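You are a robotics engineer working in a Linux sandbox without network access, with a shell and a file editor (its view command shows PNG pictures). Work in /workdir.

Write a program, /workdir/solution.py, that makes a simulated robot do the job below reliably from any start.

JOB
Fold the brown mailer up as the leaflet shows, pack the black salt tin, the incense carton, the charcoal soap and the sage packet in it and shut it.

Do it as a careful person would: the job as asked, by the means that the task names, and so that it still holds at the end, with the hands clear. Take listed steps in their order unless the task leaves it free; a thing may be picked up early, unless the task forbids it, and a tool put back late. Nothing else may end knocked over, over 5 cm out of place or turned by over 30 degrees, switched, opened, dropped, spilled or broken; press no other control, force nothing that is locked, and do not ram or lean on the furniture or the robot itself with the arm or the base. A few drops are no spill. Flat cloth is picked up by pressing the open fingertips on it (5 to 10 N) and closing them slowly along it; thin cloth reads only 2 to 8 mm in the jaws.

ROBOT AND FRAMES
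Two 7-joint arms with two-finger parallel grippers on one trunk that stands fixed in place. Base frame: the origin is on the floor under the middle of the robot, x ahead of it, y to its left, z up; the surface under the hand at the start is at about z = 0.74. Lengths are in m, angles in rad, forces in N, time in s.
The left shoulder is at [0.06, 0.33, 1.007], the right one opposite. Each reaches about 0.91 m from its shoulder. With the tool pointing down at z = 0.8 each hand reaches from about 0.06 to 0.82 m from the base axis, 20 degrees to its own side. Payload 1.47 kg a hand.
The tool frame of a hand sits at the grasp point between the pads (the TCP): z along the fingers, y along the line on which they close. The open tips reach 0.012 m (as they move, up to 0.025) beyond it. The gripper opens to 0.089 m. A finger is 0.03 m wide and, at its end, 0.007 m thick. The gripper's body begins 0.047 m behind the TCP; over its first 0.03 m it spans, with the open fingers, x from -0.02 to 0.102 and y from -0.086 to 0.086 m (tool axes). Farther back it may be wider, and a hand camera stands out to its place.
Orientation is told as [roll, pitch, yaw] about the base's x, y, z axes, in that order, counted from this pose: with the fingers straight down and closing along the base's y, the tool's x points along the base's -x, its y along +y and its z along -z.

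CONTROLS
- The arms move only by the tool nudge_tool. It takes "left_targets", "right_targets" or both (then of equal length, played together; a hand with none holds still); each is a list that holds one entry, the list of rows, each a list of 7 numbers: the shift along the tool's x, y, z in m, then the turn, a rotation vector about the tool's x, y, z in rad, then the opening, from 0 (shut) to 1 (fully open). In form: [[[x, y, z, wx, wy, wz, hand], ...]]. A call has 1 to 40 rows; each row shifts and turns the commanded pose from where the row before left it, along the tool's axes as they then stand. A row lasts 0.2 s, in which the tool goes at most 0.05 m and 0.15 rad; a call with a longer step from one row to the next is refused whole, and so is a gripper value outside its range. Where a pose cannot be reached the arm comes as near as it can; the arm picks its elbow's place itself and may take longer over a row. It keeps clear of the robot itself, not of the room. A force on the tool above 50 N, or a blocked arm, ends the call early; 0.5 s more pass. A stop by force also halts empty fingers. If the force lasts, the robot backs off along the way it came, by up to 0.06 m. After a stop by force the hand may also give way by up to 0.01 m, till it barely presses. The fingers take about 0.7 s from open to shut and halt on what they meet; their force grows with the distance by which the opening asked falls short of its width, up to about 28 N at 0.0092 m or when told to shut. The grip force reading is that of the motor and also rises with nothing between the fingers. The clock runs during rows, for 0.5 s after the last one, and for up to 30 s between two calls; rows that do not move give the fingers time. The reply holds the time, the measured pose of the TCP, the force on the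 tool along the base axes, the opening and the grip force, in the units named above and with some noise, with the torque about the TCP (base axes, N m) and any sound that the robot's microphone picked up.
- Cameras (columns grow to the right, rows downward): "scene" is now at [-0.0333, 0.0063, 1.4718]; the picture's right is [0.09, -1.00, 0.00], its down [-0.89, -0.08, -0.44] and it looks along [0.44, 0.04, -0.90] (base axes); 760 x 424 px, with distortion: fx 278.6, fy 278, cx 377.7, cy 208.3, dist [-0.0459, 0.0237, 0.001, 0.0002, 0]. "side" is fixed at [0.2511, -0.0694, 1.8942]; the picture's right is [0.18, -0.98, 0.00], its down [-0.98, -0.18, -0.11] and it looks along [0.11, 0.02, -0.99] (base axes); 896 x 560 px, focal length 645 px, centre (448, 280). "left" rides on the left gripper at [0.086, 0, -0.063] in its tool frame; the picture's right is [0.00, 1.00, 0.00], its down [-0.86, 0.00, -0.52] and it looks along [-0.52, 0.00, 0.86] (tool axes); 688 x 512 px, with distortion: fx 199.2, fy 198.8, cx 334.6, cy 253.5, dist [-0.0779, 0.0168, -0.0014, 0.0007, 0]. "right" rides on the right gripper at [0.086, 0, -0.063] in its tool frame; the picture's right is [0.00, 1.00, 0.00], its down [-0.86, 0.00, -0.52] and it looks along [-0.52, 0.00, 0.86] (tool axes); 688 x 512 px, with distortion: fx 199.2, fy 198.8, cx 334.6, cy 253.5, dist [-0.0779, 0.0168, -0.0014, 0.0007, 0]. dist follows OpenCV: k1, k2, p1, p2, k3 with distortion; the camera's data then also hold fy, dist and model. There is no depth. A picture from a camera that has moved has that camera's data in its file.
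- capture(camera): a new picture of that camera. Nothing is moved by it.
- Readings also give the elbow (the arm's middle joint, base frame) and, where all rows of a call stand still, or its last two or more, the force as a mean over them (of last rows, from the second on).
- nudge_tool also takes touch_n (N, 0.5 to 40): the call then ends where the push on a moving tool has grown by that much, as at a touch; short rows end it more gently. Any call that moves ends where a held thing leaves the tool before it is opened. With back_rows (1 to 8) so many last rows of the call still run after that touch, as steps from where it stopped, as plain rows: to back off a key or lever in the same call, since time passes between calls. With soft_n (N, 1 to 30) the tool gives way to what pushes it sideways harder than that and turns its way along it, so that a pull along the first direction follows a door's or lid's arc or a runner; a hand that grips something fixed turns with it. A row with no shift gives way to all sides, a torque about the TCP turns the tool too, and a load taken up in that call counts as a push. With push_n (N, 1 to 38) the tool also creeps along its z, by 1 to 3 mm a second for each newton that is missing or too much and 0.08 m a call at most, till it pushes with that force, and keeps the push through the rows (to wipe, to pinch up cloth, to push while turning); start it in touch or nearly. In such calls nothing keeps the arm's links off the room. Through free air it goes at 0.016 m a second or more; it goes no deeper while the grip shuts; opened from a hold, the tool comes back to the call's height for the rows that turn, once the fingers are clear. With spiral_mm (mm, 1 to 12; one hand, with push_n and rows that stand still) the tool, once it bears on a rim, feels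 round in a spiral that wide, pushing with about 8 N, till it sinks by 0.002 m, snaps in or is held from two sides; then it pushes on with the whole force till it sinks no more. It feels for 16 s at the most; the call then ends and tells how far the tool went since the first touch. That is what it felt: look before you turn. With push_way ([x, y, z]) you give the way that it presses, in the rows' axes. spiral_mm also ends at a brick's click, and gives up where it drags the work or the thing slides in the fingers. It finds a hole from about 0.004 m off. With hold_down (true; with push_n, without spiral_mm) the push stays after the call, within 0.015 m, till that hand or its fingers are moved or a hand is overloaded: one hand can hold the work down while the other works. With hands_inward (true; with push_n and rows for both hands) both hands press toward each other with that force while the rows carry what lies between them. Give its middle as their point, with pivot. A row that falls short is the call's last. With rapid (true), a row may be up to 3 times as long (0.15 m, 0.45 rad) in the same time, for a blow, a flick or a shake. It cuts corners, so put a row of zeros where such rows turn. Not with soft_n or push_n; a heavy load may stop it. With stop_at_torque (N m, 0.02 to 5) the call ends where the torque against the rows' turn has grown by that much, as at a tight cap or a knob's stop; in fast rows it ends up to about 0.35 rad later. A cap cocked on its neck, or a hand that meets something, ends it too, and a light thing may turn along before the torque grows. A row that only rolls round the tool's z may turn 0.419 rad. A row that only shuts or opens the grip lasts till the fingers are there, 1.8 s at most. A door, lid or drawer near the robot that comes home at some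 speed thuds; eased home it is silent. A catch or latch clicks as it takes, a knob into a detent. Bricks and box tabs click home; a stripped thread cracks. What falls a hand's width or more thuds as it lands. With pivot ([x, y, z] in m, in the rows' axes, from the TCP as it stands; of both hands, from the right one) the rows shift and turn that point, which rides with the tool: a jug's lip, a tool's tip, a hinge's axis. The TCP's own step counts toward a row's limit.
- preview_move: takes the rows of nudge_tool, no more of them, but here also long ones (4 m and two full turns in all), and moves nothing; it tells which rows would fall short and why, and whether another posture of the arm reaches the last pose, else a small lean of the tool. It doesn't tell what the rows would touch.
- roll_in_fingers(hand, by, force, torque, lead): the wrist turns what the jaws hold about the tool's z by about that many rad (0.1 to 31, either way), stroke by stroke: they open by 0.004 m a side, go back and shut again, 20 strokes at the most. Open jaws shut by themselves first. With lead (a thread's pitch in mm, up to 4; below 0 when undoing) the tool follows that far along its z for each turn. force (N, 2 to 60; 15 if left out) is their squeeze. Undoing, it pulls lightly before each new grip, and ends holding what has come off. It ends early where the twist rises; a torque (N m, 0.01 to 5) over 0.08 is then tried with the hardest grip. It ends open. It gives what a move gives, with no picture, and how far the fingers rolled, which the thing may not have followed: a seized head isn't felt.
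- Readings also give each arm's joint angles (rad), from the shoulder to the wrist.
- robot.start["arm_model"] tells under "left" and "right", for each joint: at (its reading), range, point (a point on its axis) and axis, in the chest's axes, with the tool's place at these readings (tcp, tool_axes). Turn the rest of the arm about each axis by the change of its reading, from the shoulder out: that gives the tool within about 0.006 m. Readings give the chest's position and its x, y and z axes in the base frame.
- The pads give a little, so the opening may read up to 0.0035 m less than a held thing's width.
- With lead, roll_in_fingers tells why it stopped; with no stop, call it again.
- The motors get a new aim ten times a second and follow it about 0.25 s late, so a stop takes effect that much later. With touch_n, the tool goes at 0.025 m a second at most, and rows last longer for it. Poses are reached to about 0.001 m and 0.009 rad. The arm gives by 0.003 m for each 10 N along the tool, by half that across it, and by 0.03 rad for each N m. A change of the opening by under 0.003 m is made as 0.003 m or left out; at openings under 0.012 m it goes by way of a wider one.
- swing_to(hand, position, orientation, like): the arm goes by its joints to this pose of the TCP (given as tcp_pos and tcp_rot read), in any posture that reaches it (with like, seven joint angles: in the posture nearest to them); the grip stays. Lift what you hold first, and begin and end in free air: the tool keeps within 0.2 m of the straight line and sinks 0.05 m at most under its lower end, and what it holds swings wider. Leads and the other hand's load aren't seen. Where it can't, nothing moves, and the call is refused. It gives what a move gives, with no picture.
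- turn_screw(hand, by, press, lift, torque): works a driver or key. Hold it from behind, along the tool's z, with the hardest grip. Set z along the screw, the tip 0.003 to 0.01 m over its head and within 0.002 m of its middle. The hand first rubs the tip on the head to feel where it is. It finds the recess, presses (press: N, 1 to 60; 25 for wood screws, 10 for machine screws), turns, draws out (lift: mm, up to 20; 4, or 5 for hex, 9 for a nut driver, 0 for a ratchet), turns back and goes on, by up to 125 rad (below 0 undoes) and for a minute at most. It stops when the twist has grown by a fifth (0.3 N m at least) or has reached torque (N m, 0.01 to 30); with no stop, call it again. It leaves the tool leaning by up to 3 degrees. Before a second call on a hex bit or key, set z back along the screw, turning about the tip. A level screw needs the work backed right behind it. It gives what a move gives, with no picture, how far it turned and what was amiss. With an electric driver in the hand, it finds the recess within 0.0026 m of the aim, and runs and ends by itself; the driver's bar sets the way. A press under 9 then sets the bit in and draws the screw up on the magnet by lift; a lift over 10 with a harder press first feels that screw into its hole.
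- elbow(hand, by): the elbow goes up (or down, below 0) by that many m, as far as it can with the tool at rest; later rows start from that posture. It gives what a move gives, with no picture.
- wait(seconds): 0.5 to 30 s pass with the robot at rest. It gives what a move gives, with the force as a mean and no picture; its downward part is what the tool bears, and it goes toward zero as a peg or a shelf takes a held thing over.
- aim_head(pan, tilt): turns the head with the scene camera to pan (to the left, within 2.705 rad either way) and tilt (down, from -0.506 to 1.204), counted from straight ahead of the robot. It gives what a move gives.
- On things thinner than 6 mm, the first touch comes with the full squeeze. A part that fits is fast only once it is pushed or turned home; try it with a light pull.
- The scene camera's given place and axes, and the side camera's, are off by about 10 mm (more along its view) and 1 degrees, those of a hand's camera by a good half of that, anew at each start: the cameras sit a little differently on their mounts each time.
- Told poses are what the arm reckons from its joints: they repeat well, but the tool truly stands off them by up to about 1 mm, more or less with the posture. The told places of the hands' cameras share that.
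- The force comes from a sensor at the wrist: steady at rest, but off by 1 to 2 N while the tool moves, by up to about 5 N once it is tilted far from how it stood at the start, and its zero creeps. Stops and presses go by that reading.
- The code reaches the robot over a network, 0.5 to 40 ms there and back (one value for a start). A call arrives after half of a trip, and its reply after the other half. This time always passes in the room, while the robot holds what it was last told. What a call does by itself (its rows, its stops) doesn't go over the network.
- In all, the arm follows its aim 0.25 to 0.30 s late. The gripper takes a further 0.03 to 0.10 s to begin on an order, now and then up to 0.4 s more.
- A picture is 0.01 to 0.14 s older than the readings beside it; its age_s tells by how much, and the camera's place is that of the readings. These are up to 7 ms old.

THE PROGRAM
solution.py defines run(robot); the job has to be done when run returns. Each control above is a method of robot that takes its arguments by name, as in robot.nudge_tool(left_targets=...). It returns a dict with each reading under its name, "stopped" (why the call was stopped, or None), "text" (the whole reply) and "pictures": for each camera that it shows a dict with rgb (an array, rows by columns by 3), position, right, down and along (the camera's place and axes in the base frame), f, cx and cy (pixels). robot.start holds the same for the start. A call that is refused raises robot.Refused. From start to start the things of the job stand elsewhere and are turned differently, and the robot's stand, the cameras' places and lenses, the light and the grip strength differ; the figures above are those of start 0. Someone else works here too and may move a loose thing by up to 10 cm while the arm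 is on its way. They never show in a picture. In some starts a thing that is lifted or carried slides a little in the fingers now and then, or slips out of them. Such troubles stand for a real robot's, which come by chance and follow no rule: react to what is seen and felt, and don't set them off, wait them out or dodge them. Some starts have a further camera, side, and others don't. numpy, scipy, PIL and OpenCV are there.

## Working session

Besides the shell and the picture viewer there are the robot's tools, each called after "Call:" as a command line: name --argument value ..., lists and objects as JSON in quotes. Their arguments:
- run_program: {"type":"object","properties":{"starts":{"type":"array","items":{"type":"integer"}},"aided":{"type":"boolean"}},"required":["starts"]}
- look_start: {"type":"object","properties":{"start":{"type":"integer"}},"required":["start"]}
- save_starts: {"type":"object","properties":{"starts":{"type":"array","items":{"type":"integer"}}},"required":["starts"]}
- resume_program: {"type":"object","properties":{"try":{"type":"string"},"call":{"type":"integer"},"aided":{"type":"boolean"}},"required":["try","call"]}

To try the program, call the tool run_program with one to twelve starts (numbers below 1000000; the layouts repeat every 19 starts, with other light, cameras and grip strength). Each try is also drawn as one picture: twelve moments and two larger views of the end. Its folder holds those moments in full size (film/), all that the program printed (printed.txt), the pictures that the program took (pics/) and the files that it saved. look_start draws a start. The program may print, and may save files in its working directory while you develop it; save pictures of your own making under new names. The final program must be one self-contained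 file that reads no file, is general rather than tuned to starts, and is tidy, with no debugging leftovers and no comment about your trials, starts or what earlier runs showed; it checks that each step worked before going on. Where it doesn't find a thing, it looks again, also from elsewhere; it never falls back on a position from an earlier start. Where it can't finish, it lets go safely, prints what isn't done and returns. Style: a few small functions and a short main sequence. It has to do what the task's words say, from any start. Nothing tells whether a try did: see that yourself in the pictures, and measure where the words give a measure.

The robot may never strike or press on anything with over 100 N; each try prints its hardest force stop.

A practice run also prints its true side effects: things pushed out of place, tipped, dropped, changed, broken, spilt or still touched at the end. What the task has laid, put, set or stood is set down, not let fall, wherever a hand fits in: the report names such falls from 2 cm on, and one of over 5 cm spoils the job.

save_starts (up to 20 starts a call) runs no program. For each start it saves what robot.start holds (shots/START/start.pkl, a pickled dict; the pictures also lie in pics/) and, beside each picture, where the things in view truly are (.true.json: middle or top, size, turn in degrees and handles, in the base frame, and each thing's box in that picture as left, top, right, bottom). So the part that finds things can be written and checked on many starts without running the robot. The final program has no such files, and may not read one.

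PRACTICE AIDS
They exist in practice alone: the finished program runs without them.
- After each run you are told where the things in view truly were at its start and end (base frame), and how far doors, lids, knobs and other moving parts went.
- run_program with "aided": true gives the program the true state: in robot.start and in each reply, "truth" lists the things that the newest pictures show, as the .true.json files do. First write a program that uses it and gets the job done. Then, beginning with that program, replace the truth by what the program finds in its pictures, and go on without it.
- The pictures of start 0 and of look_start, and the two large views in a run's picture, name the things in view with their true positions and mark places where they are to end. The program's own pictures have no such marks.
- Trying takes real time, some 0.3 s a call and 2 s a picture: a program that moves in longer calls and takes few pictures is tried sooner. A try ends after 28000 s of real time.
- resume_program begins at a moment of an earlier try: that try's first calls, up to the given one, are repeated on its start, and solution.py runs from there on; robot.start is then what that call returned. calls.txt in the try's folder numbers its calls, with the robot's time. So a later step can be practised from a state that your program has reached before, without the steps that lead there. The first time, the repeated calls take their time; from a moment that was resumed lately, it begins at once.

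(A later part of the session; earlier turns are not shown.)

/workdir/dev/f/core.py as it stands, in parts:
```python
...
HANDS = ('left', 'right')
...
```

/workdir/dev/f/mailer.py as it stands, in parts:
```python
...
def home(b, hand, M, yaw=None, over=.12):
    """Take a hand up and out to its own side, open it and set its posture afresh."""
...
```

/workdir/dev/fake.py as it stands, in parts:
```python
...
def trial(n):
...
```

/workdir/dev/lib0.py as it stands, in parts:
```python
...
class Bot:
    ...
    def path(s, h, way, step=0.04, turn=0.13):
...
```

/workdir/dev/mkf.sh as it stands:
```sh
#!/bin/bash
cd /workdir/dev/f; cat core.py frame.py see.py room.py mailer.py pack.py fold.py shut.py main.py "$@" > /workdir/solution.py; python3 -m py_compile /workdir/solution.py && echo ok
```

```bash
cd /workdir && cat dev/f/fold.py
```

```text
def hold(b, hand, M, u, v, lean=(0, 0), gap=0., over=.05, yaw=None):
    """Hold the mailer down on the table at a flat spot."""
    def at(z):
        return M.pose((u, v, z), OUT[hand] if yaw is None else yaw, lean, gap)

    b.move(hand, [at(over)])
    b.settle(hand, at(.025))
    b.move(hand, [at(.012)])
    b.hold_down(hand)
    M.look()


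def pry_once(b, hand, c, length, top, push, gap=.04):
    """Press a pad on the edge of a flat flap and lift it by friction; True if it held."""
    lean = np.degrees(.0042 / gap)
    b.move(hand, [c.place(length + .01, .04, lean, gap)])
    b.settle(hand, c.place(length + .01, .008, lean, gap))
    b.touch(hand, (0, 0, -.02))
    z = c.tip(b.pose(hand), gap)[1]
    out, r, dz = c.frame.R @ np.r_[c.out, 0], length, 0
    for _ in range(8):
        b.move(hand, [c.place(r, z + dz, lean, gap)] * 3, step=.004)
        force, lifted = b.force(hand), c.tip(b.pose(hand), gap)[1] - z
        if abs(push - force @ out) < .15 * push and lifted < .0004:
            break
        r -= np.clip(push - force @ out, -5, 5) * .0007
        dz -= lifted if lifted > .0002 else -.0003 * max(0, force[2] - 1)
    for deg in np.linspace(0, top, int(top / 6) + 1)[1:]:
        b.move(hand, [c.arc(r, deg, lean, gap, z + dz)] * 3, step=.004)
        felt = b.force(hand) @ (out * np.cos(np.radians(deg)) + vec(0, 0, np.sin(np.radians(deg))))
        if felt < .25 * push:
            break
        r -= np.clip(push - felt, -2, 2) * .0007
    b.move(hand, [c.arc(r + .002, deg * .6, lean, gap, z + dz), c.arc(length + .012, deg / 3, lean, gap, z)], step=.005)
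    return felt >= .25 * push


def pry(b, hand, c, length, top, push):
    if not any(pry_once(b, hand, c, length, top, push) for _ in range(4)):
        raise Stuck('a flap would not lift')


def sweep(c, table, first, last, z=.001):
    """Poses along a table of (angle, radius, lean) about a crease."""
    deg, r, lean = np.array(table).T
    return [c.arc(np.interp(t, deg, r), t, np.interp(t, deg, lean), FULL, z) for t in np.linspace(first, last, int(abs(last - first) / 5) + 1)]


def front_wall(b, hand, M):
    """Pry the front wall up and fold it well past upright, as it springs back."""
    b.swing(hand, M.pose((-.11, 0, .09), -90, (0, 0), FULL))
    hold(b, OTHER[hand], M, .018, -.045, (20, 0))
    if M.angles['front'] < 15:
        pry(b, hand, Crease(M, (-.0563, -.03), (-1, 0), -90), .0632, 40, 11.5)
        M.look({'front': 15})
    c = Crease(M, (-.0563, .068), (-1, 0), -90)
    b.move(hand, [c.place(.08, .02, 12)])
    b.settle(hand, c.place(.075, .004, 12))
    table = [(0, .057, 12), (20, .054, 12), (45, .048, 12), (70, .045, 12), (160, .045, 12)]
    b.move(hand, sweep(c, table, 0, 0, .003), step=.005)
    b.move(hand, sweep(c, table, 0, 146, .003) + sweep(c, table, 146, 146, .003) * 15 + sweep(c, table, 146, 65, .003), step=.01)
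    home(b, hand, M)


def back_wall(b, hand, M):
    """Pry the tuck flap up, get a finger under it and raise it with the lid and the back wall as one."""
    other, c = OTHER[hand], Crease(M, (.0563, 0), (1, 0), -90)
    b.rise(other, TABLE + .05)
    if M.angles['back'] < 15:
        hold(b, other, M, .15, -.005, (-15, 0))
        b.move(hand, [M.pose((.27, .13, .08), -90, (0, 0), .04)])
        pry(b, hand, Crease(M, (.229, .025), (1, 0), -90), .056, 32, 11.5)
        M.angles['tuck'] = 9
        b.rise(other, TABLE + .05)
        b.move(other, [M.pose((.09, -.02, .04), 90, (0, 0), .05), M.pose((.02, -.12, .04), 90, (0, -8), .05)])
    else:
        b.move(hand, [M.pose((.24, .26, .08), -90, (0, 0), FULL), M.pose((.26, .12, .03), -90, (6, 0), FULL)], touch_n=10)
    hold(b, other, M, 0, -.19, (0, -8), .05, over=.04)
    b.move(hand, [c.place(.24, .03, 6)])
    b.settle(hand, c.place(.24, .002, 6))
    table = [(0, .2245, 6), (10, .2237, 8), (30, .222, 15), (45, .2205, 22), (60, .216, 24), (80, .203, 15), (110, .199, 5), (180, .199, 5)]
    b.move(hand, sweep(c, table, 0, 0), step=.005)
    b.move(hand, sweep(c, table, 0, 149) + sweep(c, table, 149, 149) * 25 + sweep(c, table, 149, 72), step=.02)
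    home(b, hand, M, over=.28)
    M.angles['lid'] = 3


def back_ear(b, hand, M):
    """Reach in from the side, under the lid's wing, and draw the ear round with the far finger."""
    s = SIDE[hand]
    way = [M.pose((u, s * v, z), OUT[hand], (back, s * out), .025, s) for u, v, z, back, out in (
        (.07, .2, .1, -12, 35), (.086, .175, .045, -12, 35), (.086, .135, .021, -12, 35), (.056, .135, .021, -12, 35), (.04, .13, .02, -12, 32),
        (.028, .118, .019, -10, 20), (.022, .102, .017, -10, 8), (.021, .088, .016, -10, 0), (.023, .077, .016, -10, -3), (.0305, .069, .016, -10, -3))]
    b.move(hand, way[:1])
    b.settle(hand, way[1])
    b.move(hand, way[2:] + way[-1:] * 12 + way[-2:-6:-1], step=.008)
    b.move(hand, [M.pose((.02, s * .15, .03), OUT[hand], (-10, s * 20), .025, s), M.pose((0, s * .18, .1), OUT[hand], (-5, s * 10), .025, s)])
    home(b, hand, M)


def front_ear(b, hand, M):
    """Push the ear round with shut fingers, low down so that the wall isn't tipped over."""
    s = SIDE[hand]

    def at(deg, z=.011):
        r, a = np.interp(deg, (-40, 0), (.05, .04)), np.radians(deg)
        return M.pose((r * np.sin(a) - .063, s * (.0898 + r * np.cos(a)), z), s * 30,
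                      (np.interp(deg, (30, 70), (-8, 0)), s * np.interp(deg, (0, 45), (0, 12))))

    b.swing(hand, at(-40, .18))
    b.settle(hand, at(-40, .07))
    b.move(hand, [at(t) for t in [*range(-40, 121, 8), *[121] * 12, *range(115, 30, -8)]], step=.012)
    home(b, hand, M)


def side_up(b, hand, M):
    """Raise a side wall, with the other hand on the mailer's floor."""
    s, other = SIDE[hand], OTHER[hand]

    def at(d, z):
        return M.pose((-.025, s * (.0932 + d), z), 180, (np.interp(d, (0, .1), (-8, 0)), s * np.interp(d, (.06, .12), (12, 22))))

    home(b, other, M, -s * 40, over=.17)
    b.move(other, [M.pose((-.01, -s * .05, .17))])
    hold(b, other, M, -.003, -s * .03, over=.1, yaw=0)
    b.swing(hand, M.pose((-.02, s * .26, .17), 180, (0, 0), .04))
    if M.angles[hand + ' wall'] < 15:
        pry(b, hand, Crease(M, (-.012, s * .1564), (0, s), 180), .0693, 55, 6)
    b.move(hand, [b.here(hand, (0, 0, .015)), at(.16, .04)])
    b.settle(hand, at(.145, .004))
    way = [at(d, z) for d, z in ((.131, .004), (.122, .013), (.113, .024), (.1, .04), (.08, .06), (.055, .08), (.03, .092), (.005, .098), (-.02, .097))]
    b.move(hand, way + way[-1:] * 10, step=.008, touch_n=12)
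    b.move(hand, [at(d, z) for d, z in ((.005, .098), (.05, .085), (.12, .06), (.13, .16))], step=.01)
    home(b, hand, M)
    home(b, other, M, over=.17)
    M.angles.update({hand + ' rim': 8, hand + ' lining': 17})


def draw_upright(b, hand, M, push=10):
    """Draw the front and back walls upright by pressing on the slanted ends of the ears on this side."""
    def at(deg, dz, v=.091):
        a = np.radians(deg)
        return M.pose(((18 - deg) * .0001, SIDE[hand] * v, .0665 * np.cos(a) + dz), OUT[hand], (-2, 0), 2 * (.0503 - .0665 * np.sin(a)))

    b.move(hand, [at(18, .1, .07), at(18, .03, .07), at(18, .02)])
    b.settle(hand, at(18, .014))
    if not b.touch(hand, (0, 0, -.025), 3):
        raise Stuck(f'the {hand} ears are not in place')
    dz = b.pose(hand)[0][2] - at(18, 0)[0][2]
    for deg in (18, 18, 22, 25, 28, 30):
        dz -= np.clip(push - b.force(hand)[2], -5, 6) * .0004
        b.move(hand, [at(deg, dz)] * 3)
    M.look({'front': 88, 'back': 87, 'lid': 0, hand + ' wall': 35})


def pinch_ears(b, hand, M):
    """Pinch the ends of both ears on this side, which keeps the walls as they stand, and hold the box down by them."""
    def at(v, z, gap):
        return M.pose((0, SIDE[hand] * v, z), 0, (-4, 0), gap)

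    b.swing(hand, at(.1, .19, .03))
    b.move(hand, [at(.085, .13, .03), at(.085, .08, .03)])
    b.settle(hand, at(.095, .065, .03))
    if b.move(hand, [at(.095, .04, .026), at(.094, .03, .02)], step=.005, touch_n=8):
        raise Stuck(f'the {hand} ears are not in place')
    b.move(hand, [at(.091, .03, 0)] * 6)
    if not b.holds(hand):
        raise Stuck(f'the {hand} ears are not between the fingers')
    b.press(hand, 6)


def by_wall(M, hand, d, z, gap=0., lean=0, yaw=0):
    """The pose with the inner fingertip this far outside a side wall's crease."""
    s = SIDE[hand]
    return M.pose((-.008, s * (.0932 + d), z), s * yaw, (0, s * lean), gap, -s)


def roll_in(b, hand, M):
    """Roll a side wall's lining over the ears and down into the box."""
    at, b.clicks = partial(by_wall, M, hand), 0
    b.swing(hand, at(.135, .18, yaw=40))
    b.settle(hand, at(.135, .06, yaw=40))
    b.move(hand, [at(.08, .075, yaw=30), at(.04, .081, yaw=15), at(.012, .079)], step=.01)
    # Shut fingers crease the narrow rim; then one finger backs the wall while the other bends the lining down.
    b.move(hand, [at(.003, .079), at(-.004, .078), at(-.011, .073), at(-.017, .063)], step=.002)
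    b.move(hand, [at(-.017, .073, gap) for gap in np.linspace(0, .036, 10)], step=.004)
    b.move(hand, [at(-.019, .057, .036, 8, 8), *(at(-.018, .056, gap, 8, 8) for gap in (.031, .026, .021, .021)), at(-.016, .049, .019, 4, 4)], step=.002)
    if np.linalg.norm(b.force(hand)) > 25:
        raise Stuck(f'the lining of the {hand} wall does not bend')
    b.move(hand, [at(-.016, .049, .019, 4, 4), at(-.024, .043, .028), at(-.028, .022, .032), at(-.028, .008, .032)], step=.004)
    b.move(hand, [at(.0015 - gap, .02 - .35 * gap, gap) for gap in np.arange(.0285, .014, -.0035)])
    if b.now[hand + '_opening'] > .026:
        raise Stuck(f'the lining of the {hand} wall does not go down')


def lock(b, hand, M):
    """Tap the lining outward till its tabs click into their slots, then press the wall home and keep pressing."""
    at = partial(by_wall, M, hand)
    for first in (.0102, .0105, .0108, .01):
        b.move(hand, [at(-.0034 - gap / 2, .015, gap) for ask in np.arange(first, .007, -.0005) for gap in [ask + .0035] * 2 + [ask] * 5])
        if b.clicks:
            break
    b.move(hand, [at(-.0034 - gap / 2, .015, gap) for gap in (.018, .018, .03, .03)])
    b.rise(hand, TABLE + .11)
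    b.settle(hand, at(-.004, .08))
    b.hold_down(hand, 20)
    if not b.clicks:
        raise Stuck(f'the {hand} wall did not lock')
    M.angles.update({f'{hand} {part}': 90 for part in ('wall', 'rim', 'lining', 'front ear', 'back ear')}, front=90, back=89)


def fold(b, hand, M, step, name, rest, least):
    """Repeat a step till a crease is seen to stay folded far enough."""
    M.angles.setdefault(name, 0)
    for _ in range(3):
        step(b, hand, M)
        if M.measure(name, rest) >= least:
            return
    raise Stuck(f'the "{name}" crease does not stay folded')


def fold_up(b, M, place):
    """Front and back walls up, their ears in, and the side walls rolled over the ears and locked."""
    for hand in HANDS:
        home(b, hand, M)
    fold(b, 'left', M, front_wall, 'front', 77, 65)
    draw_near(b, M, place)
    fold(b, 'left', M, back_wall, 'back', 75, 65)
    for hand in HANDS:
        if hand == 'right':
            home(b, hand, M)
            hold(b, 'left', M, 0, .19, (0, 8), .05, over=.04)
        fold(b, hand, M, back_ear, hand + ' back ear', 82, 68)
        fold(b, hand, M, front_ear, hand + ' front ear', 82, 68)
    home(b, 'left', M)
    for hand in HANDS:
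        fold(b, hand, M, side_up, hand + ' wall', 47, 30)
    draw_upright(b, 'left', M)
    pinch_ears(b, 'right', M)
    home(b, 'left', M, over=.17)
    roll_in(b, 'left', M)
    lock(b, 'left', M)
    b.move('right', [(*b.pose('right'), .02)] * 3)
    home(b, 'right', M, over=.17)
    M.look()
    roll_in(b, 'right', M)
    lock(b, 'right', M)
    for hand in HANDS:
        home(b, hand, M, over=.17)
    M.look()
```

```bash
cd /workdir && cat > tmp/dryp.py <<'E'
import sys; sys.path.insert(0,'/workdir/dev')
import fake; from fake import *
def stub(b,M,place):
    M.place=place+(-.006,-.005,0); M.angles.update({'front': 90, 'back': 89, 'tuck': 9.1, 'lid': 0, **{f'{s} {n}':90 for s in HANDS for n in ('wall','rim','lining','front ear','back ear')}})
    for h in HANDS: home(b,h,M,over=.17)
    b.robot.worst={}; b.robot.M=M
fake.fold_up=stub
for n in map(int,sys.argv[1:]): trial(n)
E
(timeout 560 dev/py tmp/dryp.py 0 1 2 3 4 5 6 7 8 9 > tmp/a.txt 2>&1 & timeout 560 dev/py tmp/dryp.py 10 11 12 13 14 15 16 17 18 > tmp/b.txt 2>&1; wait); cat tmp/a.txt tmp/b.txt | cut -c1-300
```

```text
0 [0.39 0.12 0.  ] 0.20 t 401 n 224 box[bring/carry:l]=18
1 [0.38 0.04 0.  ] 0.30 t 393 n 224 box[bring/carry:l]=18 j4[bring/carry:l]=104 j4[pack/bring:l]=92
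2 [0.38 0.04 0.  ] 0.20 t 424 n 240 j4[bring/carry:l]=104 box[bring/carry:l]=18 j4[pack/bring:l]=93
3 [0.38 0.04 0.  ] 0.20 t 398 n 224 j4[bring/carry:l]=104 j4[pack/bring:l]=92
4 [0.38 0.04 0.  ] 0.30 t 397 n 224 j4[bring/carry:l]=104 j4[pack/bring:l]=93
5 [0.39 0.07 0.  ] 0.20 t 415 n 240 
6 [0.38 0.04 0.  ] 0.20 t 365 n 208 j4[bring/carry:l]=105 box[bring/carry:l]=14 j4[pack/bring:l]=93 box[pack/bring:l]=19 j4[pack/pick:r]=77 j4[bring/carry:r]=82
7 [0.38 0.04 0.  ] 0.30 t 438 n 256 j4[bring/carry:l]=104 j4[pack/bring:l]=93
8 [0.37 0.02 0.  ] 0.20 t 398 n 224 j4[bring/carry:l]=80 j4[pack/bring:l]=66
9 [0.38 0.04 0.  ] 0.20 t 390 n 224 j4[bring/carry:l]=98 j4[pack/bring:l]=92
10 [0.38 0.04 0.  ] 0.25 t 477 n 267 room[pick/hover:l]=5 straight[pick/hover:l]=-87 room[pack/pick:l]=4 room[bring/carry:l]=3 j4[bring/carry:l]=103 j4[pack/bring:l]=92
11 [0.38 0.04 0.  ] 0.30 t 422 n 240 box[bring/carry:l]=20 j4[bring/carry:l]=103 j4[pack/bring:l]=92
12 [0.38 0.04 0.  ] 0.30 t 392 n 224 j4[bring/carry:l]=104 j4[pack/bring:l]=92
13 [0.4  0.08 0.  ] 0.25 t 415 n 240 box[bring/carry:l]=16
14 [0.38 0.04 0.  ] 0.20 t 478 n 268 j4[bring/carry:l]=103 j4[pack/bring:l]=92 box[bring/carry:r]=13 box[pack/bring:r]=16
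15 [0.38 0.05 0.  ] 0.25 t 443 n 256 j4[bring/carry:l]=96 j4[pack/bring:l]=87
16 [0.4  0.08 0.  ] 0.30 t 448 n 254 
17 [0.38 0.05 0.  ] 0.25 t 390 n 224 j4[bring/carry:l]=91 j4[pack/bring:l]=87
18 [0.38 0.04 0.  ] 0.25 t 444 n 254 j4[bring/carry:l]=104 box[bring/carry:l]=14 j4[pack/bring:l]=92
```

```bash
cd /workdir && dev/mkf.sh && rm -rf dev/keep/f122 && cp -r dev/f dev/keep/f122 && cp solution.py dev/keep/solution_122.py && python3 -m pyflakes solution.py 2>/dev/null; grep -n "covers\|import " solution.py; wc -l solution.py
```

```text
ok
1:import re
2:from contextlib import suppress
3:from functools import cached_property, partial
4:from itertools import permutations
6:import cv2
7:import numpy as np
8:from scipy.optimize import least_squares
9:from scipy.spatial import cKDTree
10:from scipy.spatial.transform import Rotation
1428 solution.py
```

Call:
run_program --starts '[214,215,216,217,218,219,220,221,222,223,224,225]'

```text
start 214: the program ran to its end; ended at 1187 s after 648 calls; force stops 0; side effects: none; picture: runs/122_start214/film.png
truly, at the start (base frame, m): brown mailer middle [0.346, 0.075, 0.741], turned -97.0 degrees; black salt tin middle [0.404, 0.367, 0.749], turned -109.0 degrees; brown mailer inside top [0.35, 0.075, 0.743], turned -97.0 degrees; incense carton middle [0.592, 0.34, 0.749], turned -32.0 degrees; charcoal soap middle [0.36, -0.281, 0.749], turned -129.0 degrees; sage packet middle [0.402, -0.181, 0.749], turned 35.0 degrees; brown mailer left inner wall middle [0.368, 0.268, 0.741], turned to 0.0 degrees (shut 90.0, open 0.0); brown mailer left wall top middle [0.364, 0.234, 0.741], turned to 0.0 degrees (shut 90.0, open 0.0); brown mailer left outer wall middle [0.36, 0.199, 0.741], turned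 to -0.0 degrees (shut 90.0, open 0.0); brown mailer left back ear middle [0.445, 0.179, 0.741], turned to 0.0 degrees (shut 90.0, open 0.0); brown mailer right back ear middle [0.419, -0.049, 0.741], turned to 0.0 degrees (shut 90.0, open 0.0); brown mailer left lid wing middle [0.531, 0.16, 0.741], turned to 0.0 degrees (shut 90.0, open 0.0); brown mailer right outer wall middle [0.332, -0.049, 0.741], turned to -0.0 degrees (shut 90.0, open 0.0); brown mailer right wall top middle [0.328, -0.084, 0.741], turned to 0.0 degrees (shut 90.0, open 0.0); brown mailer left front ear middle [0.273, 0.199, 0.741], turned to -0.0 degrees (shut 90.0, open 0.0); brown mailer right inner wall middle [0.324, -0.118, 0.741], turned to 0.0 degrees (shut 90.0, open 0.0)
truly, at the end (base frame, m): brown mailer middle [0.379, 0.055, 0.741], turned -93.0 degrees; black salt tin middle [0.396, 0.107, 0.753], turned -166.0 degrees; brown mailer inside top [0.383, 0.055, 0.743], turned -93.0 degrees; incense carton middle [0.392, -0.001, 0.752], turned -3.0 degrees; charcoal soap middle [0.396, 0.047, 0.752], turned 178.0 degrees; sage packet middle [0.347, 0.056, 0.752], turned 87.0 degrees; brown mailer right wall top middle [0.375, -0.035, 0.804], turned to 94.0 degrees (shut 90.0, open 0.0); brown mailer left wall top middle [0.383, 0.145, 0.804], turned to 93.1 degrees (shut 90.0, open 0.0); brown mailer right outer wall middle [0.375, -0.039, 0.773], turned to 89.6 degrees (shut 90.0, open 0.0); brown mailer left outer wall middle [0.384, 0.148, 0.773], turned to 89.6 degrees (shut 90.0, open 0.0); brown mailer left front ear middle [0.352, 0.146, 0.772], turned to 89.5 degrees (shut 90.0, open 0.0); brown mailer right lid wing middle [0.377, -0.027, 0.779], turned to 90.3 degrees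 (shut 90.0, open 0.0); brown mailer right inner wall middle [0.375, -0.031, 0.773], turned to 85.3 degrees (shut 90.0, open 0.0); brown mailer left lid wing middle [0.384, 0.137, 0.779], turned to 89.7 degrees (shut 90.0, open 0.0); brown mailer left inner wall middle [0.383, 0.141, 0.773], turned to 86.3 degrees (shut 90.0, open 0.0); brown mailer right back ear middle [0.406, -0.037, 0.771], turned to 89.5 degrees (shut 90.0, open 0.0)
truly, parts that move: brown mailer left inner wall turns from 90 (shut) to 0 (open) degrees: 0 at the start, 0 to 101.3 on the way, 86.3 at the end; brown mailer left wall top turns from 90 (shut) to 0 (open) degrees: 0 at the start, -0.2 to 98.7 on the way, 93.1 at the end; brown mailer left outer wall turns from 90 (shut) to 0 (open) degrees: -0 at the start, -0 to 91 on the way, 89.6 at the end; brown mailer left back ear turns from 90 (shut) to 0 (open) degrees: 0 at the start, -1.2 to 135 on the way, 89.5 at the end; brown mailer right back ear turns from 90 (shut) to 0 (open) degrees: 0 at the start, -1.7 to 132.4 on the way, 89.5 at the end; brown mailer left lid wing turns from 90 (shut) to 0 (open) degrees: 0 at the start, -1.5 to 89.8 on the way, 89.7 at the end; brown mailer right outer wall turns from 90 (shut) to 0 (open) degrees: -0 at the start, -0 to 91.6 on the way, 89.6 at the end; brown mailer right wall top turns from 90 (shut) to 0 (open) degrees: 0 at the start, -0.3 to 98.5 on the way, 94 at the end

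start 215: the program ran to its end; ended at 1105 s after 607 calls; force stops 0; side effects: none; picture: runs/122_start215/film.png
truly, at the start (base frame, m): brown mailer middle [0.342, -0.035, 0.741], turned -105.0 degrees; black salt tin middle [0.277, 0.276, 0.749], turned -49.0 degrees; brown mailer inside top [0.345, -0.036, 0.743], turned -105.0 degrees; incense carton middle [0.457, 0.366, 0.749], turned -80.0 degrees; charcoal soap middle [0.418, -0.362, 0.749], turned 17.0 degrees; sage packet middle [0.269, -0.432, 0.749], turned -99.0 degrees; leaflet middle [0.627, -0.446, 0.873], turned -91.0 degrees; brown mailer right lid wing middle [0.483, -0.182, 0.741], turned to 0.0 degrees (shut 90.0, open 0.0); brown mailer left wall top middle [0.383, 0.12, 0.741], turned to 0.0 degrees (shut 90.0, open 0.0); brown mailer left outer wall middle [0.374, 0.086, 0.741], turned to -0.0 degrees (shut 90.0, open 0.0); brown mailer left inner wall middle [0.392, 0.153, 0.741], turned to 0.0 degrees (shut 90.0, open 0.0); brown mailer left front ear middle [0.288, 0.099, 0.741], turned to -0.0 degrees (shut 90.0, open 0.0); brown mailer left back ear middle [0.455, 0.054, 0.741], turned to 0.0 degrees (shut 90.0, open 0.0); brown mailer right back ear middle [0.395, -0.168, 0.741], turned to 0.0 degrees (shut 90.0, open 0.0); brown mailer tuck flap middle [0.59, -0.101, 0.741], turned to -0.0 degrees (shut 90.0, open 0.0); brown mailer front wall middle [0.257, -0.012, 0.741], turned to 0.0 degrees (shut 90.0, open 0.0)
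truly, at the end (base frame, m): brown mailer middle [0.381, 0.031, 0.741], turned -92.0 degrees; black salt tin middle [0.398, 0.083, 0.753], turned -176.0 degrees; brown mailer inside top [0.385, 0.031, 0.743], turned -92.0 degrees; incense carton middle [0.393, -0.025, 0.752], turned 177.0 degrees; charcoal soap middle [0.399, 0.024, 0.752], turned -2.0 degrees; sage packet middle [0.349, 0.033, 0.752], turned -91.0 degrees; brown mailer right wall top middle [0.378, -0.059, 0.804], turned to 93.9 degrees (shut 90.0, open 0.0); brown mailer left wall top middle [0.385, 0.121, 0.804], turned to 93.1 degrees (shut 90.0, open 0.0); brown mailer right outer wall middle [0.378, -0.062, 0.773], turned to 89.6 degrees (shut 90.0, open 0.0); brown mailer right front ear middle [0.346, -0.058, 0.772], turned to 89.5 degrees (shut 90.0, open 0.0); brown mailer left outer wall middle [0.385, 0.125, 0.773], turned to 89.6 degrees (shut 90.0, open 0.0); brown mailer left front ear middle [0.353, 0.123, 0.772], turned to 89.5 degrees (shut 90.0, open 0.0); brown mailer right lid wing middle [0.379, -0.05, 0.779], turned to 91.0 degrees (shut 90.0, open 0.0); brown mailer right inner wall middle [0.378, -0.055, 0.773], turned to 85.4 degrees (shut 90.0, open 0.0); brown mailer left lid wing middle [0.386, 0.113, 0.779], turned to 90.4 degrees (shut 90.0, open 0.0); brown mailer left inner wall middle [0.385, 0.118, 0.773], turned to 86.2 degrees (shut 90.0, open 0.0)
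truly, parts that move: brown mailer right lid wing turns from 90 (shut) to 0 (open) degrees: 0 at the start, -1.2 to 91.1 on the way, 91 at the end; brown mailer left wall top turns from 90 (shut) to 0 (open) degrees: 0 at the start, -0.2 to 98.5 on the way, 93.1 at the end; brown mailer left outer wall turns from 90 (shut) to 0 (open) degrees: -0 at the start, -0 to 91 on the way, 89.6 at the end; brown mailer left inner wall turns from 90 (shut) to 0 (open) degrees: 0 at the start, 0 to 101.5 on the way, 86.2 at the end; brown mailer left front ear turns from 90 (shut) to 0 (open) degrees: -0 at the start, -11.7 to 124.8 on the way, 89.5 at the end; brown mailer left back ear turns from 90 (shut) to 0 (open) degrees: 0 at the start, -1.2 to 132.7 on the way, 89.5 at the end; brown mailer right back ear turns from 90 (shut) to 0 (open) degrees: 0 at the start, -1.5 to 135.8 on the way, 89.5 at the end; brown mailer tuck flap turns from 90 (shut) to 0 (open) degrees: -0 at the start, -0 to 109.7 on the way, 88.1 at the end

start 216: the program ran to its end; ended at 1266 s after 695 calls; force stops 0; side effects: none; picture: runs/122_start216/film.png
truly, at the start (base frame, m): brown mailer middle [0.43, 0.035, 0.741], turned -96.0 degrees; black salt tin middle [0.472, 0.337, 0.749], turned -120.0 degrees; brown mailer inside top [0.434, 0.035, 0.743], turned -96.0 degrees; incense carton middle [0.346, 0.28, 0.749], turned -77.0 degrees; charcoal soap middle [0.36, -0.277, 0.749], turned -122.0 degrees; sage packet middle [0.5, -0.309, 0.749], turned 112.0 degrees; brown mailer left inner wall middle [0.452, 0.228, 0.741], turned to 0.0 degrees (shut 90.0, open 0.0); brown mailer left wall top middle [0.448, 0.194, 0.741], turned to 0.0 degrees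 (shut 90.0, open 0.0); brown mailer left outer wall middle [0.444, 0.16, 0.741], turned to -0.0 degrees (shut 90.0, open 0.0); brown mailer right inner wall middle [0.408, -0.158, 0.741], turned to 0.0 degrees (shut 90.0, open 0.0); brown mailer right wall top middle [0.412, -0.124, 0.741], turned to 0.0 degrees (shut 90.0, open 0.0); brown mailer left back ear middle [0.529, 0.14, 0.741], turned to 0.0 degrees (shut 90.0, open 0.0); brown mailer right outer wall middle [0.416, -0.089, 0.741], turned to -0.0 degrees (shut 90.0, open 0.0); brown mailer right back ear middle [0.503, -0.089, 0.741], turned to 0.0 degrees (shut 90.0, open 0.0); brown mailer left front ear middle [0.357, 0.159, 0.741], turned to -0.0 degrees (shut 90.0, open 0.0); brown mailer right front ear middle [0.331, -0.069, 0.741], turned to -0.0 degrees (shut 90.0, open 0.0)
truly, at the end (base frame, m): brown mailer middle [0.393, 0.055, 0.741], turned -91.0 degrees; black salt tin middle [0.41, 0.107, 0.753], turned -139.0 degrees; brown mailer inside top [0.397, 0.055, 0.743], turned -91.0 degrees; incense carton middle [0.407, -0.001, 0.752], turned -1.0 degrees; charcoal soap middle [0.411, 0.048, 0.752], turned 179.0 degrees; sage packet middle [0.362, 0.056, 0.752], turned 86.0 degrees; brown mailer left wall top middle [0.395, 0.145, 0.804], turned to 93.5 degrees (shut 90.0, open 0.0); brown mailer right wall top middle [0.392, -0.035, 0.804], turned to 93.2 degrees (shut 90.0, open 0.0); brown mailer left outer wall middle [0.395, 0.148, 0.773], turned to 89.6 degrees (shut 90.0, open 0.0); brown mailer right outer wall middle [0.392, -0.039, 0.773], turned to 89.6 degrees (shut 90.0, open 0.0); brown mailer left front ear middle [0.363, 0.146, 0.772], turned to 89.5 degrees (shut 90.0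, open 0.0); brown mailer right lid wing middle [0.393, -0.027, 0.779], turned to 89.0 degrees (shut 90.0, open 0.0); brown mailer left lid wing middle [0.396, 0.137, 0.779], turned to 89.9 degrees (shut 90.0, open 0.0); brown mailer left inner wall middle [0.395, 0.141, 0.773], turned to 85.8 degrees (shut 90.0, open 0.0); brown mailer right inner wall middle [0.392, -0.031, 0.773], turned to 86.2 degrees (shut 90.0, open 0.0); brown mailer left back ear middle [0.426, 0.145, 0.771], turned to 89.5 degrees (shut 90.0, open 0.0)
truly, parts that move: brown mailer left inner wall turns from 90 (shut) to 0 (open) degrees: 0 at the start, 0 to 102.3 on the way, 85.8 at the end; brown mailer left wall top turns from 90 (shut) to 0 (open) degrees: 0 at the start, -0.2 to 99.6 on the way, 93.5 at the end; brown mailer left outer wall turns from 90 (shut) to 0 (open) degrees: -0 at the start, -0 to 91.1 on the way, 89.6 at the end; brown mailer right inner wall turns from 90 (shut) to 0 (open) degrees: 0 at the start, 0 to 102.8 on the way, 86.2 at the end; brown mailer right wall top turns from 90 (shut) to 0 (open) degrees: 0 at the start, -0.3 to 98.1 on the way, 93.2 at the end; brown mailer left back ear turns from 90 (shut) to 0 (open) degrees: 0 at the start, -1.2 to 135.8 on the way, 89.5 at the end; brown mailer right outer wall turns from 90 (shut) to 0 (open) degrees: -0 at the start, -0 to 91.4 on the way, 89.6 at the end; brown mailer right back ear turns from 90 (shut) to 0 (open) degrees: 0 at the start, -1.7 to 133.4 on the way, 89.5 at the end

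start 217: the program ran to its end; ended at 1157 s after 643 calls; force stops 0; side effects: none; picture: runs/122_start217/film.png
truly, at the start (base frame, m): brown mailer middle [0.32, -0.033, 0.741], turned -76.0 degrees; black salt tin middle [0.261, 0.266, 0.749], turned -99.0 degrees; brown mailer inside top [0.324, -0.032, 0.743], turned -76.0 degrees; incense carton middle [0.522, 0.197, 0.749], turned -120.0 degrees; charcoal soap middle [0.299, -0.421, 0.749], turned -147.0 degrees; sage packet middle [0.414, -0.455, 0.749], turned -172.0 degrees; brown mailer left lid wing middle [0.465, 0.11, 0.741], turned to 0.0 degrees (shut 90.0, open 0.0); brown mailer lid middle [0.49, 0.008, 0.741], turned to -0.0 degrees (shut 90.0, open 0.0); brown mailer left back ear middle [0.377, 0.099, 0.741], turned to 0.0 degrees (shut 90.0, open 0.0); brown mailer back wall middle [0.406, -0.012, 0.741], turned to -0.0 degrees (shut 90.0, open 0.0); brown mailer tuck flap middle [0.57, 0.028, 0.741], turned to -0.0 degrees (shut 90.0, open 0.0); brown mailer right inner wall middle [0.366, -0.222, 0.741], turned to 0.0 degrees (shut 90.0, open 0.0); brown mailer right wall top middle [0.358, -0.189, 0.741], turned to 0.0 degrees (shut 90.0, open 0.0); brown mailer left outer wall middle [0.291, 0.088, 0.741], turned to -0.0 degrees (shut 90.0, open 0.0); brown mailer right outer wall middle [0.35, -0.155, 0.741], turned to -0.0 degrees (shut 90.0, open 0.0); brown mailer right lid wing middle [0.515, -0.094, 0.741], turned to 0.0 degrees (shut 90.0, open 0.0)
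truly, at the end (base frame, m): brown mailer middle [0.362, 0.024, 0.741], turned -90.0 degrees; black salt tin middle [0.377, 0.076, 0.753], turned -138.0 degrees; brown mailer inside top [0.366, 0.024, 0.743], turned -90.0 degrees; incense carton middle [0.376, -0.032, 0.752], turned 180.0 degrees; charcoal soap middle [0.38, 0.016, 0.752], turned 0.0 degrees; sage packet middle [0.33, 0.024, 0.752], turned -90.0 degrees; brown mailer right wall top middle [0.361, -0.067, 0.804], turned to 93.3 degrees (shut 90.0, open 0.0); brown mailer left wall top middle [0.362, 0.114, 0.804], turned to 93.2 degrees (shut 90.0, open 0.0); brown mailer right outer wall middle [0.361, -0.07, 0.773], turned to 89.6 degrees (shut 90.0, open 0.0); brown mailer left outer wall middle [0.362, 0.117, 0.773], turned to 89.6 degrees (shut 90.0, open 0.0); brown mailer right front ear middle [0.329, -0.066, 0.772], turned to 89.5 degrees (shut 90.0, open 0.0); brown mailer left front ear middle [0.33, 0.114, 0.772], turned to 89.5 degrees (shut 90.0, open 0.0); brown mailer right lid wing middle [0.362, -0.059, 0.779], turned to 89.7 degrees (shut 90.0, open 0.0); brown mailer left lid wing middle [0.363, 0.105, 0.779], turned to 91.0 degrees (shut 90.0, open 0.0); brown mailer right inner wall middle [0.361, -0.063, 0.773], turned to 86.1 degrees (shut 90.0, open 0.0); brown mailer left inner wall middle [0.362, 0.11, 0.773], turned to 86.1 degrees (shut 90.0, open 0.0)
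truly, parts that move: brown mailer left lid wing turns from 90 (shut) to 0 (open) degrees: 0 at the start, -0.5 to 91.2 on the way, 91 at the end; brown mailer lid turns from 90 (shut) to 0 (open) degrees: -0 at the start, -2.9 to 91.5 on the way, 91.5 at the end; brown mailer left back ear turns from 90 (shut) to 0 (open) degrees: 0 at the start, -1.2 to 134.9 on the way, 89.5 at the end; brown mailer back wall turns from 90 (shut) to 0 (open) degrees: -0 at the start, -0 to 91.2 on the way, 90.8 at the end; brown mailer tuck flap turns from 90 (shut) to 0 (open) degrees: -0 at the start, -0 to 108.5 on the way, 88.1 at the end; brown mailer right inner wall turns from 90 (shut) to 0 (open) degrees: 0 at the start, 0 to 100.6 on the way, 86.1 at the end; brown mailer right wall top turns from 90 (shut) to 0 (open) degrees: 0 at the start, -0.3 to 98.2 on the way, 93.3 at the end; brown mailer left outer wall turns from 90 (shut) to 0 (open) degrees: -0 at the start, -0 to 91.2 on the way, 89.6 at the end

start 218: the program ran to its end; ended at 1127 s after 627 calls; force stops 0; side effects: none; picture: runs/122_start218/film.png
truly, at the start (base frame, m): brown mailer middle [0.398, 0.009, 0.741], turned -92.0 degrees; black salt tin middle [0.326, 0.359, 0.749], turned -58.0 degrees; brown mailer inside top [0.402, 0.009, 0.743], turned -92.0 degrees; incense carton middle [0.258, 0.19, 0.749], turned 6.0 degrees; charcoal soap middle [0.264, -0.26, 0.749], turned 136.0 degrees; sage packet middle [0.381, -0.389, 0.749], turned 146.0 degrees; brown mailer right inner wall middle [0.391, -0.185, 0.741], turned to 0.0 degrees (shut 90.0, open 0.0); brown mailer right wall top middle [0.392, -0.151, 0.741], turned to 0.0 degrees (shut 90.0, open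 0.0); brown mailer right outer wall middle [0.393, -0.116, 0.741], turned to -0.0 degrees (shut 90.0, open 0.0); brown mailer right back ear middle [0.48, -0.109, 0.741], turned to 0.0 degrees (shut 90.0, open 0.0); brown mailer right front ear middle [0.307, -0.103, 0.741], turned to -0.0 degrees (shut 90.0, open 0.0); brown mailer left outer wall middle [0.402, 0.134, 0.741], turned to -0.0 degrees (shut 90.0, open 0.0); brown mailer left front ear middle [0.315, 0.127, 0.741], turned to -0.0 degrees (shut 90.0, open 0.0); brown mailer left wall top middle [0.404, 0.169, 0.741], turned to 0.0 degrees (shut 90.0, open 0.0); brown mailer right lid wing middle [0.569, -0.103, 0.741], turned to 0.0 degrees (shut 90.0, open 0.0); brown mailer left inner wall middle [0.405, 0.203, 0.741], turned to 0.0 degrees (shut 90.0, open 0.0)
truly, at the end (base frame, m): brown mailer middle [0.376, 0.03, 0.741], turned -91.0 degrees; black salt tin middle [0.391, 0.081, 0.753], turned -84.0 degrees; brown mailer inside top [0.38, 0.03, 0.743], turned -91.0 degrees; incense carton middle [0.392, -0.026, 0.752], turned -1.0 degrees; charcoal soap middle [0.395, 0.022, 0.752], turned -1.0 degrees; sage packet middle [0.345, 0.029, 0.752], turned -92.0 degrees; brown mailer right wall top middle [0.374, -0.061, 0.804], turned to 93.9 degrees (shut 90.0, open 0.0); brown mailer left wall top middle [0.377, 0.12, 0.804], turned to 93.6 degrees (shut 90.0, open 0.0); brown mailer right outer wall middle [0.374, -0.064, 0.773], turned to 89.6 degrees (shut 90.0, open 0.0); brown mailer left outer wall middle [0.377, 0.123, 0.773], turned to 89.6 degrees (shut 90.0, open 0.0); brown mailer right front ear middle [0.343, -0.06, 0.772], turned to 89.5 degrees (shut 90.0, open 0.0); brown mailer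 left front ear middle [0.345, 0.12, 0.772], turned to 89.5 degrees (shut 90.0, open 0.0); brown mailer right lid wing middle [0.376, -0.053, 0.779], turned to 89.4 degrees (shut 90.0, open 0.0); brown mailer right inner wall middle [0.375, -0.057, 0.773], turned to 85.5 degrees (shut 90.0, open 0.0); brown mailer left lid wing middle [0.378, 0.111, 0.779], turned to 90.3 degrees (shut 90.0, open 0.0); brown mailer left inner wall middle [0.377, 0.116, 0.773], turned to 85.7 degrees (shut 90.0, open 0.0)
truly, parts that move: brown mailer right inner wall turns from 90 (shut) to 0 (open) degrees: 0 at the start, 0 to 106.9 on the way, 85.5 at the end; brown mailer right wall top turns from 90 (shut) to 0 (open) degrees: 0 at the start, -0.3 to 98.4 on the way, 93.9 at the end; brown mailer right outer wall turns from 90 (shut) to 0 (open) degrees: -0 at the start, -0 to 90.8 on the way, 89.6 at the end; brown mailer right back ear turns from 90 (shut) to 0 (open) degrees: 0 at the start, -1.8 to 132.1 on the way, 89.5 at the end; brown mailer right front ear turns from 90 (shut) to 0 (open) degrees: -0 at the start, -11.6 to 127.4 on the way, 89.5 at the end; brown mailer left outer wall turns from 90 (shut) to 0 (open) degrees: -0 at the start, -0 to 91.1 on the way, 89.6 at the end; brown mailer left front ear turns from 90 (shut) to 0 (open) degrees: -0 at the start, -11.6 to 127.4 on the way, 89.5 at the end; brown mailer left wall top turns from 90 (shut) to 0 (open) degrees: 0 at the start, -0.2 to 99.9 on the way, 93.6 at the end

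start 219: the program ran to its end; ended at 1228 s after 670 calls; force stops 0; side effects: none; picture: runs/122_start219/film.png
truly, at the start (base frame, m): brown mailer middle [0.411, -0.191, 0.741], turned 27.0 degrees; black salt tin middle [0.405, 0.337, 0.749], turned -137.0 degrees; brown mailer inside top [0.409, -0.188, 0.743], turned 27.0 degrees; incense carton middle [0.371, 0.241, 0.749], turned 161.0 degrees; charcoal soap middle [0.537, -0.342, 0.749], turned 8.0 degrees; sage packet middle [0.397, -0.411, 0.749], turned -97.0 degrees; brown mailer front wall middle [0.451, -0.269, 0.741], turned to 0.0 degrees (shut 90.0, open 0.0); brown mailer right lid wing middle [0.425, 0.012, 0.741], turned to 0.0 degrees (shut 90.0, open 0.0); brown mailer left front ear middle [0.348, -0.321, 0.741], turned to -0.0 degrees (shut 90.0, open 0.0); brown mailer left outer wall middle [0.299, -0.248, 0.741], turned to -0.0 degrees (shut 90.0, open 0.0); brown mailer tuck flap middle [0.293, 0.038, 0.741], turned to -0.0 degrees (shut 90.0, open 0.0); brown mailer left wall top middle [0.268, -0.264, 0.741], turned to -0.0 degrees (shut 90.0, open 0.0); brown mailer lid middle [0.331, -0.036, 0.741], turned to -0.0 degrees (shut 90.0, open 0.0); brown mailer back wall middle [0.37, -0.113, 0.741], turned to -0.0 degrees (shut 90.0, open 0.0); brown mailer left back ear middle [0.269, -0.166, 0.741], turned to 0.0 degrees (shut 90.0, open 0.0); brown mailer left inner wall middle [0.238, -0.28, 0.741], turned to -0.0 degrees (shut 90.0, open 0.0)
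truly, at the end (base frame, m): brown mailer middle [0.377, 0.032, 0.741], turned -89.0 degrees; black salt tin middle [0.392, 0.084, 0.753], turned -172.0 degrees; brown mailer inside top [0.381, 0.032, 0.743], turned -89.0 degrees; incense carton middle [0.395, -0.024, 0.752], turned 1.0 degrees; charcoal soap middle [0.395, 0.025, 0.752], turned 2.0 degrees; brown mailer right wall top middle [0.379, -0.058, 0.804], turned to 93.3 degrees (shut 90.0, open 0.0); brown mailer left wall top middle [0.375, 0.122, 0.804], turned to 93.2 degrees (shut 90.0, open 0.0); brown mailer right outer wall middle [0.379, -0.062, 0.773], turned to 89.6 degrees (shut 90.0, open 0.0); brown mailer left outer wall middle [0.375, 0.125, 0.773], turned to 89.6 degrees (shut 90.0, open 0.0); brown mailer left front ear middle [0.343, 0.121, 0.772], turned to 89.5 degrees (shut 90.0, open 0.0); brown mailer right lid wing middle [0.38, -0.05, 0.779], turned to 89.5 degrees (shut 90.0, open 0.0); brown mailer right inner wall middle [0.379, -0.054, 0.773], turned to 86.0 degrees (shut 90.0, open 0.0); brown mailer left lid wing middle [0.377, 0.114, 0.779], turned to 90.0 degrees (shut 90.0, open 0.0); brown mailer left inner wall middle [0.375, 0.118, 0.773], turned to 86.2 degrees (shut 90.0, open 0.0); brown mailer right back ear middle [0.41, -0.058, 0.771], turned to 89.5 degrees (shut 90.0, open 0.0); brown mailer left back ear middle [0.406, 0.123, 0.771], turned to 89.5 degrees (shut 90.0, open 0.0)
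truly, parts that move: brown mailer front wall turns from 90 (shut) to 0 (open) degrees: 0 at the start, 0 to 140.8 on the way, 89.5 at the end; brown mailer right lid wing turns from 90 (shut) to 0 (open) degrees: 0 at the start, -1 to 89.5 on the way, 89.5 at the end; brown mailer left front ear turns from 90 (shut) to 0 (open) degrees: -0 at the start, -12.1 to 129.4 on the way, 89.5 at the end; brown mailer left outer wall turns from 90 (shut) to 0 (open) degrees: -0 at the start, -0 to 91.1 on the way, 89.6 at the end; brown mailer tuck flap turns from 90 (shut) to 0 (open) degrees: -0 at the start, -0 to 109.2 on the way, 88.1 at the end; brown mailer left wall top turns from 90 (shut) to 0 (open) degrees: -0 at the start, -0.2 to 99.4 on the way, 93.2 at the end; brown mailer lid turns from 90 (shut) to 0 (open) degrees: -0 at the start, -2.2 to 91.5 on the way, 91.5 at the end; brown mailer back wall turns from 90 (shut) to 0 (open) degrees: -0 at the start, -0 to 91.2 on the way, 90.9 at the end

start 220: the program ran to its end; ended at 1210 s after 667 calls; force stops 0; side effects: none; picture: runs/122_start220/film.png
truly, at the start (base frame, m): brown mailer middle [0.463, -0.044, 0.741], turned -111.0 degrees; black salt tin middle [0.404, 0.198, 0.749], turned 138.0 degrees; brown mailer inside top [0.467, -0.046, 0.743], turned -111.0 degrees; incense carton middle [0.655, 0.183, 0.749], turned -84.0 degrees; charcoal soap middle [0.386, -0.348, 0.749], turned 94.0 degrees; sage packet middle [0.516, -0.25, 0.749], turned 24.0 degrees; brown mailer right inner wall middle [0.395, -0.226, 0.741], turned to 0.0 degrees (shut 90.0, open 0.0); brown mailer right wall top middle [0.407, -0.194, 0.741], turned to 0.0 degrees (shut 90.0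, open 0.0); brown mailer right outer wall middle [0.419, -0.161, 0.741], turned to -0.0 degrees (shut 90.0, open 0.0); brown mailer right back ear middle [0.504, -0.182, 0.741], turned to 0.0 degrees (shut 90.0, open 0.0); brown mailer right front ear middle [0.342, -0.121, 0.741], turned to -0.0 degrees (shut 90.0, open 0.0); brown mailer left front ear middle [0.423, 0.094, 0.741], turned to -0.0 degrees (shut 90.0, open 0.0); brown mailer front wall middle [0.381, -0.013, 0.741], turned to 0.0 degrees (shut 90.0, open 0.0); brown mailer right lid wing middle [0.59, -0.204, 0.741], turned to 0.0 degrees (shut 90.0, open 0.0); brown mailer left outer wall middle [0.507, 0.073, 0.741], turned to -0.0 degrees (shut 90.0, open 0.0); brown mailer left wall top middle [0.52, 0.106, 0.741], turned to 0.0 degrees (shut 90.0, open 0.0)
truly, at the end (base frame, m): brown mailer middle [0.382, 0.03, 0.741], turned -91.0 degrees; black salt tin middle [0.398, 0.083, 0.753], turned 113.0 degrees; brown mailer inside top [0.386, 0.03, 0.743], turned -91.0 degrees; incense carton middle [0.394, -0.025, 0.752], turned 179.0 degrees; charcoal soap middle [0.401, 0.023, 0.752], turned 179.0 degrees; sage packet middle [0.352, 0.031, 0.752], turned 87.0 degrees; brown mailer right wall top middle [0.38, -0.06, 0.804], turned to 93.3 degrees (shut 90.0, open 0.0); brown mailer left wall top middle [0.384, 0.12, 0.804], turned to 93.2 degrees (shut 90.0, open 0.0); brown mailer right outer wall middle [0.38, -0.064, 0.773], turned to 89.6 degrees (shut 90.0, open 0.0); brown mailer right front ear middle [0.349, -0.06, 0.772], turned to 89.5 degrees (shut 90.0, open 0.0); brown mailer left outer wall middle [0.384, 0.123, 0.773], turned to 89.6 degrees (shut 90.0, open 0.0); brown mailer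 left front ear middle [0.353, 0.121, 0.772], turned to 89.5 degrees (shut 90.0, open 0.0); brown mailer right lid wing middle [0.382, -0.052, 0.779], turned to 91.1 degrees (shut 90.0, open 0.0); brown mailer right inner wall middle [0.38, -0.057, 0.773], turned to 86.0 degrees (shut 90.0, open 0.0); brown mailer left lid wing middle [0.385, 0.112, 0.779], turned to 89.3 degrees (shut 90.0, open 0.0); brown mailer left inner wall middle [0.384, 0.116, 0.773], turned to 86.2 degrees (shut 90.0, open 0.0)
truly, parts that move: brown mailer right inner wall turns from 90 (shut) to 0 (open) degrees: 0 at the start, 0 to 101.2 on the way, 86 at the end; brown mailer right wall top turns from 90 (shut) to 0 (open) degrees: 0 at the start, -0.3 to 98.2 on the way, 93.3 at the end; brown mailer right outer wall turns from 90 (shut) to 0 (open) degrees: -0 at the start, -0 to 91.6 on the way, 89.6 at the end; brown mailer right back ear turns from 90 (shut) to 0 (open) degrees: 0 at the start, -1.6 to 133.2 on the way, 89.5 at the end; brown mailer right front ear turns from 90 (shut) to 0 (open) degrees: -0 at the start, -11.8 to 127.6 on the way, 89.5 at the end; brown mailer left front ear turns from 90 (shut) to 0 (open) degrees: -0 at the start, -11.8 to 125.2 on the way, 89.5 at the end; brown mailer front wall turns from 90 (shut) to 0 (open) degrees: 0 at the start, 0 to 140.6 on the way, 89.6 at the end; brown mailer right lid wing turns from 90 (shut) to 0 (open) degrees: 0 at the start, -0.8 to 91.1 on the way, 91.1 at the end

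start 221: the program ran to its end; ended at 1214 s after 663 calls; force stops 0; side effects: none; picture: runs/122_start221/film.png
truly, at the start (base frame, m): brown mailer middle [0.409, -0.048, 0.741], turned -106.0 degrees; black salt tin middle [0.554, 0.243, 0.749], turned 165.0 degrees; brown mailer inside top [0.413, -0.049, 0.743], turned -106.0 degrees; incense carton middle [0.671, 0.239, 0.749], turned -171.0 degrees; charcoal soap middle [0.59, -0.432, 0.749], turned 151.0 degrees; sage packet middle [0.396, -0.325, 0.749], turned 74.0 degrees; brown mailer left inner wall middle [0.463, 0.139, 0.741], turned to 0.0 degrees (shut 90.0, open 0.0); brown mailer left wall top middle [0.453, 0.106, 0.741], turned to 0.0 degrees (shut 90.0, open 0.0); brown mailer left outer wall middle [0.444, 0.072, 0.741], turned to -0.0 degrees (shut 90.0, open 0.0); brown mailer left front ear middle [0.358, 0.087, 0.741], turned to -0.0 degrees (shut 90.0, open 0.0); brown mailer left back ear middle [0.524, 0.039, 0.741], turned to 0.0 degrees (shut 90.0, open 0.0); brown mailer front wall middle [0.325, -0.023, 0.741], turned to 0.0 degrees (shut 90.0, open 0.0); brown mailer right wall top middle [0.365, -0.201, 0.741], turned to 0.0 degrees (shut 90.0, open 0.0); brown mailer right back ear middle [0.46, -0.182, 0.741], turned to 0.0 degrees (shut 90.0, open 0.0); brown mailer right outer wall middle [0.374, -0.168, 0.741], turned to -0.0 degrees (shut 90.0, open 0.0); brown mailer right inner wall middle [0.355, -0.234, 0.741], turned to 0.0 degrees (shut 90.0, open 0.0)
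truly, at the end (base frame, m): brown mailer middle [0.383, 0.036, 0.741], turned -90.0 degrees; brown mailer inside top [0.387, 0.036, 0.743], turned -90.0 degrees; incense carton middle [0.4, -0.019, 0.752], turned -179.0 degrees; sage packet middle [0.351, 0.036, 0.752], turned 90.0 degrees; brown mailer right wall top middle [0.384, -0.054, 0.804], turned to 93.1 degrees (shut 90.0, open 0.0); brown mailer left wall top middle [0.383, 0.126, 0.804], turned to 93.2 degrees (shut 90.0, open 0.0); brown mailer right outer wall middle [0.384, -0.057, 0.773], turned to 89.6 degrees (shut 90.0, open 0.0); brown mailer left outer wall middle [0.383, 0.13, 0.773], turned to 89.6 degrees (shut 90.0, open 0.0); brown mailer right front ear middle [0.352, -0.054, 0.772], turned to 89.5 degrees (shut 90.0, open 0.0); brown mailer left front ear middle [0.351, 0.126, 0.772], turned to 89.5 degrees (shut 90.0, open 0.0); brown mailer right lid wing middle [0.385, -0.045, 0.779], turned to 91.0 degrees (shut 90.0, open 0.0); brown mailer right inner wall middle [0.384, -0.05, 0.773], turned to 86.2 degrees (shut 90.0, open 0.0); brown mailer left lid wing middle [0.384, 0.118, 0.779], turned to 90.1 degrees (shut 90.0, open 0.0); brown mailer left inner wall middle [0.383, 0.123, 0.773], turned to 86.2 degrees (shut 90.0, open 0.0); brown mailer right back ear middle [0.415, -0.054, 0.771], turned to 89.5 degrees (shut 90.0, open 0.0); brown mailer left back ear middle [0.414, 0.127, 0.771], turned to 89.5 degrees (shut 90.0, open 0.0)
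truly, parts that move: brown mailer left inner wall turns from 90 (shut) to 0 (open) degrees: 0 at the start, 0 to 109.4 on the way, 86.2 at the end; brown mailer left wall top turns from 90 (shut) to 0 (open) degrees: 0 at the start, -0.2 to 99.7 on the way, 93.2 at the end; brown mailer left outer wall turns from 90 (shut) to 0 (open) degrees: -0 at the start, -0.1 to 91.4 on the way, 89.6 at the end; brown mailer left front ear turns from 90 (shut) to 0 (open) degrees: -0 at the start, -10.5 to 127.1 on the way, 89.5 at the end; brown mailer left back ear turns from 90 (shut) to 0 (open) degrees: 0 at the start, -1.2 to 133.4 on the way, 89.5 at the end; brown mailer front wall turns from 90 (shut) to 0 (open) degrees: 0 at the start, 0 to 140 on the way, 89.8 at the end; brown mailer right wall top turns from 90 (shut) to 0 (open) degrees: 0 at the start, -0.3 to 98.2 on the way, 93.1 at the end; brown mailer right back ear turns from 90 (shut) to 0 (open) degrees: 0 at the start, -1.6 to 134.6 on the way, 89.5 at the end

start 222: the program ran to its end; ended at 1229 s after 672 calls; force stops 0; side effects: none; picture: runs/122_start222/film.png
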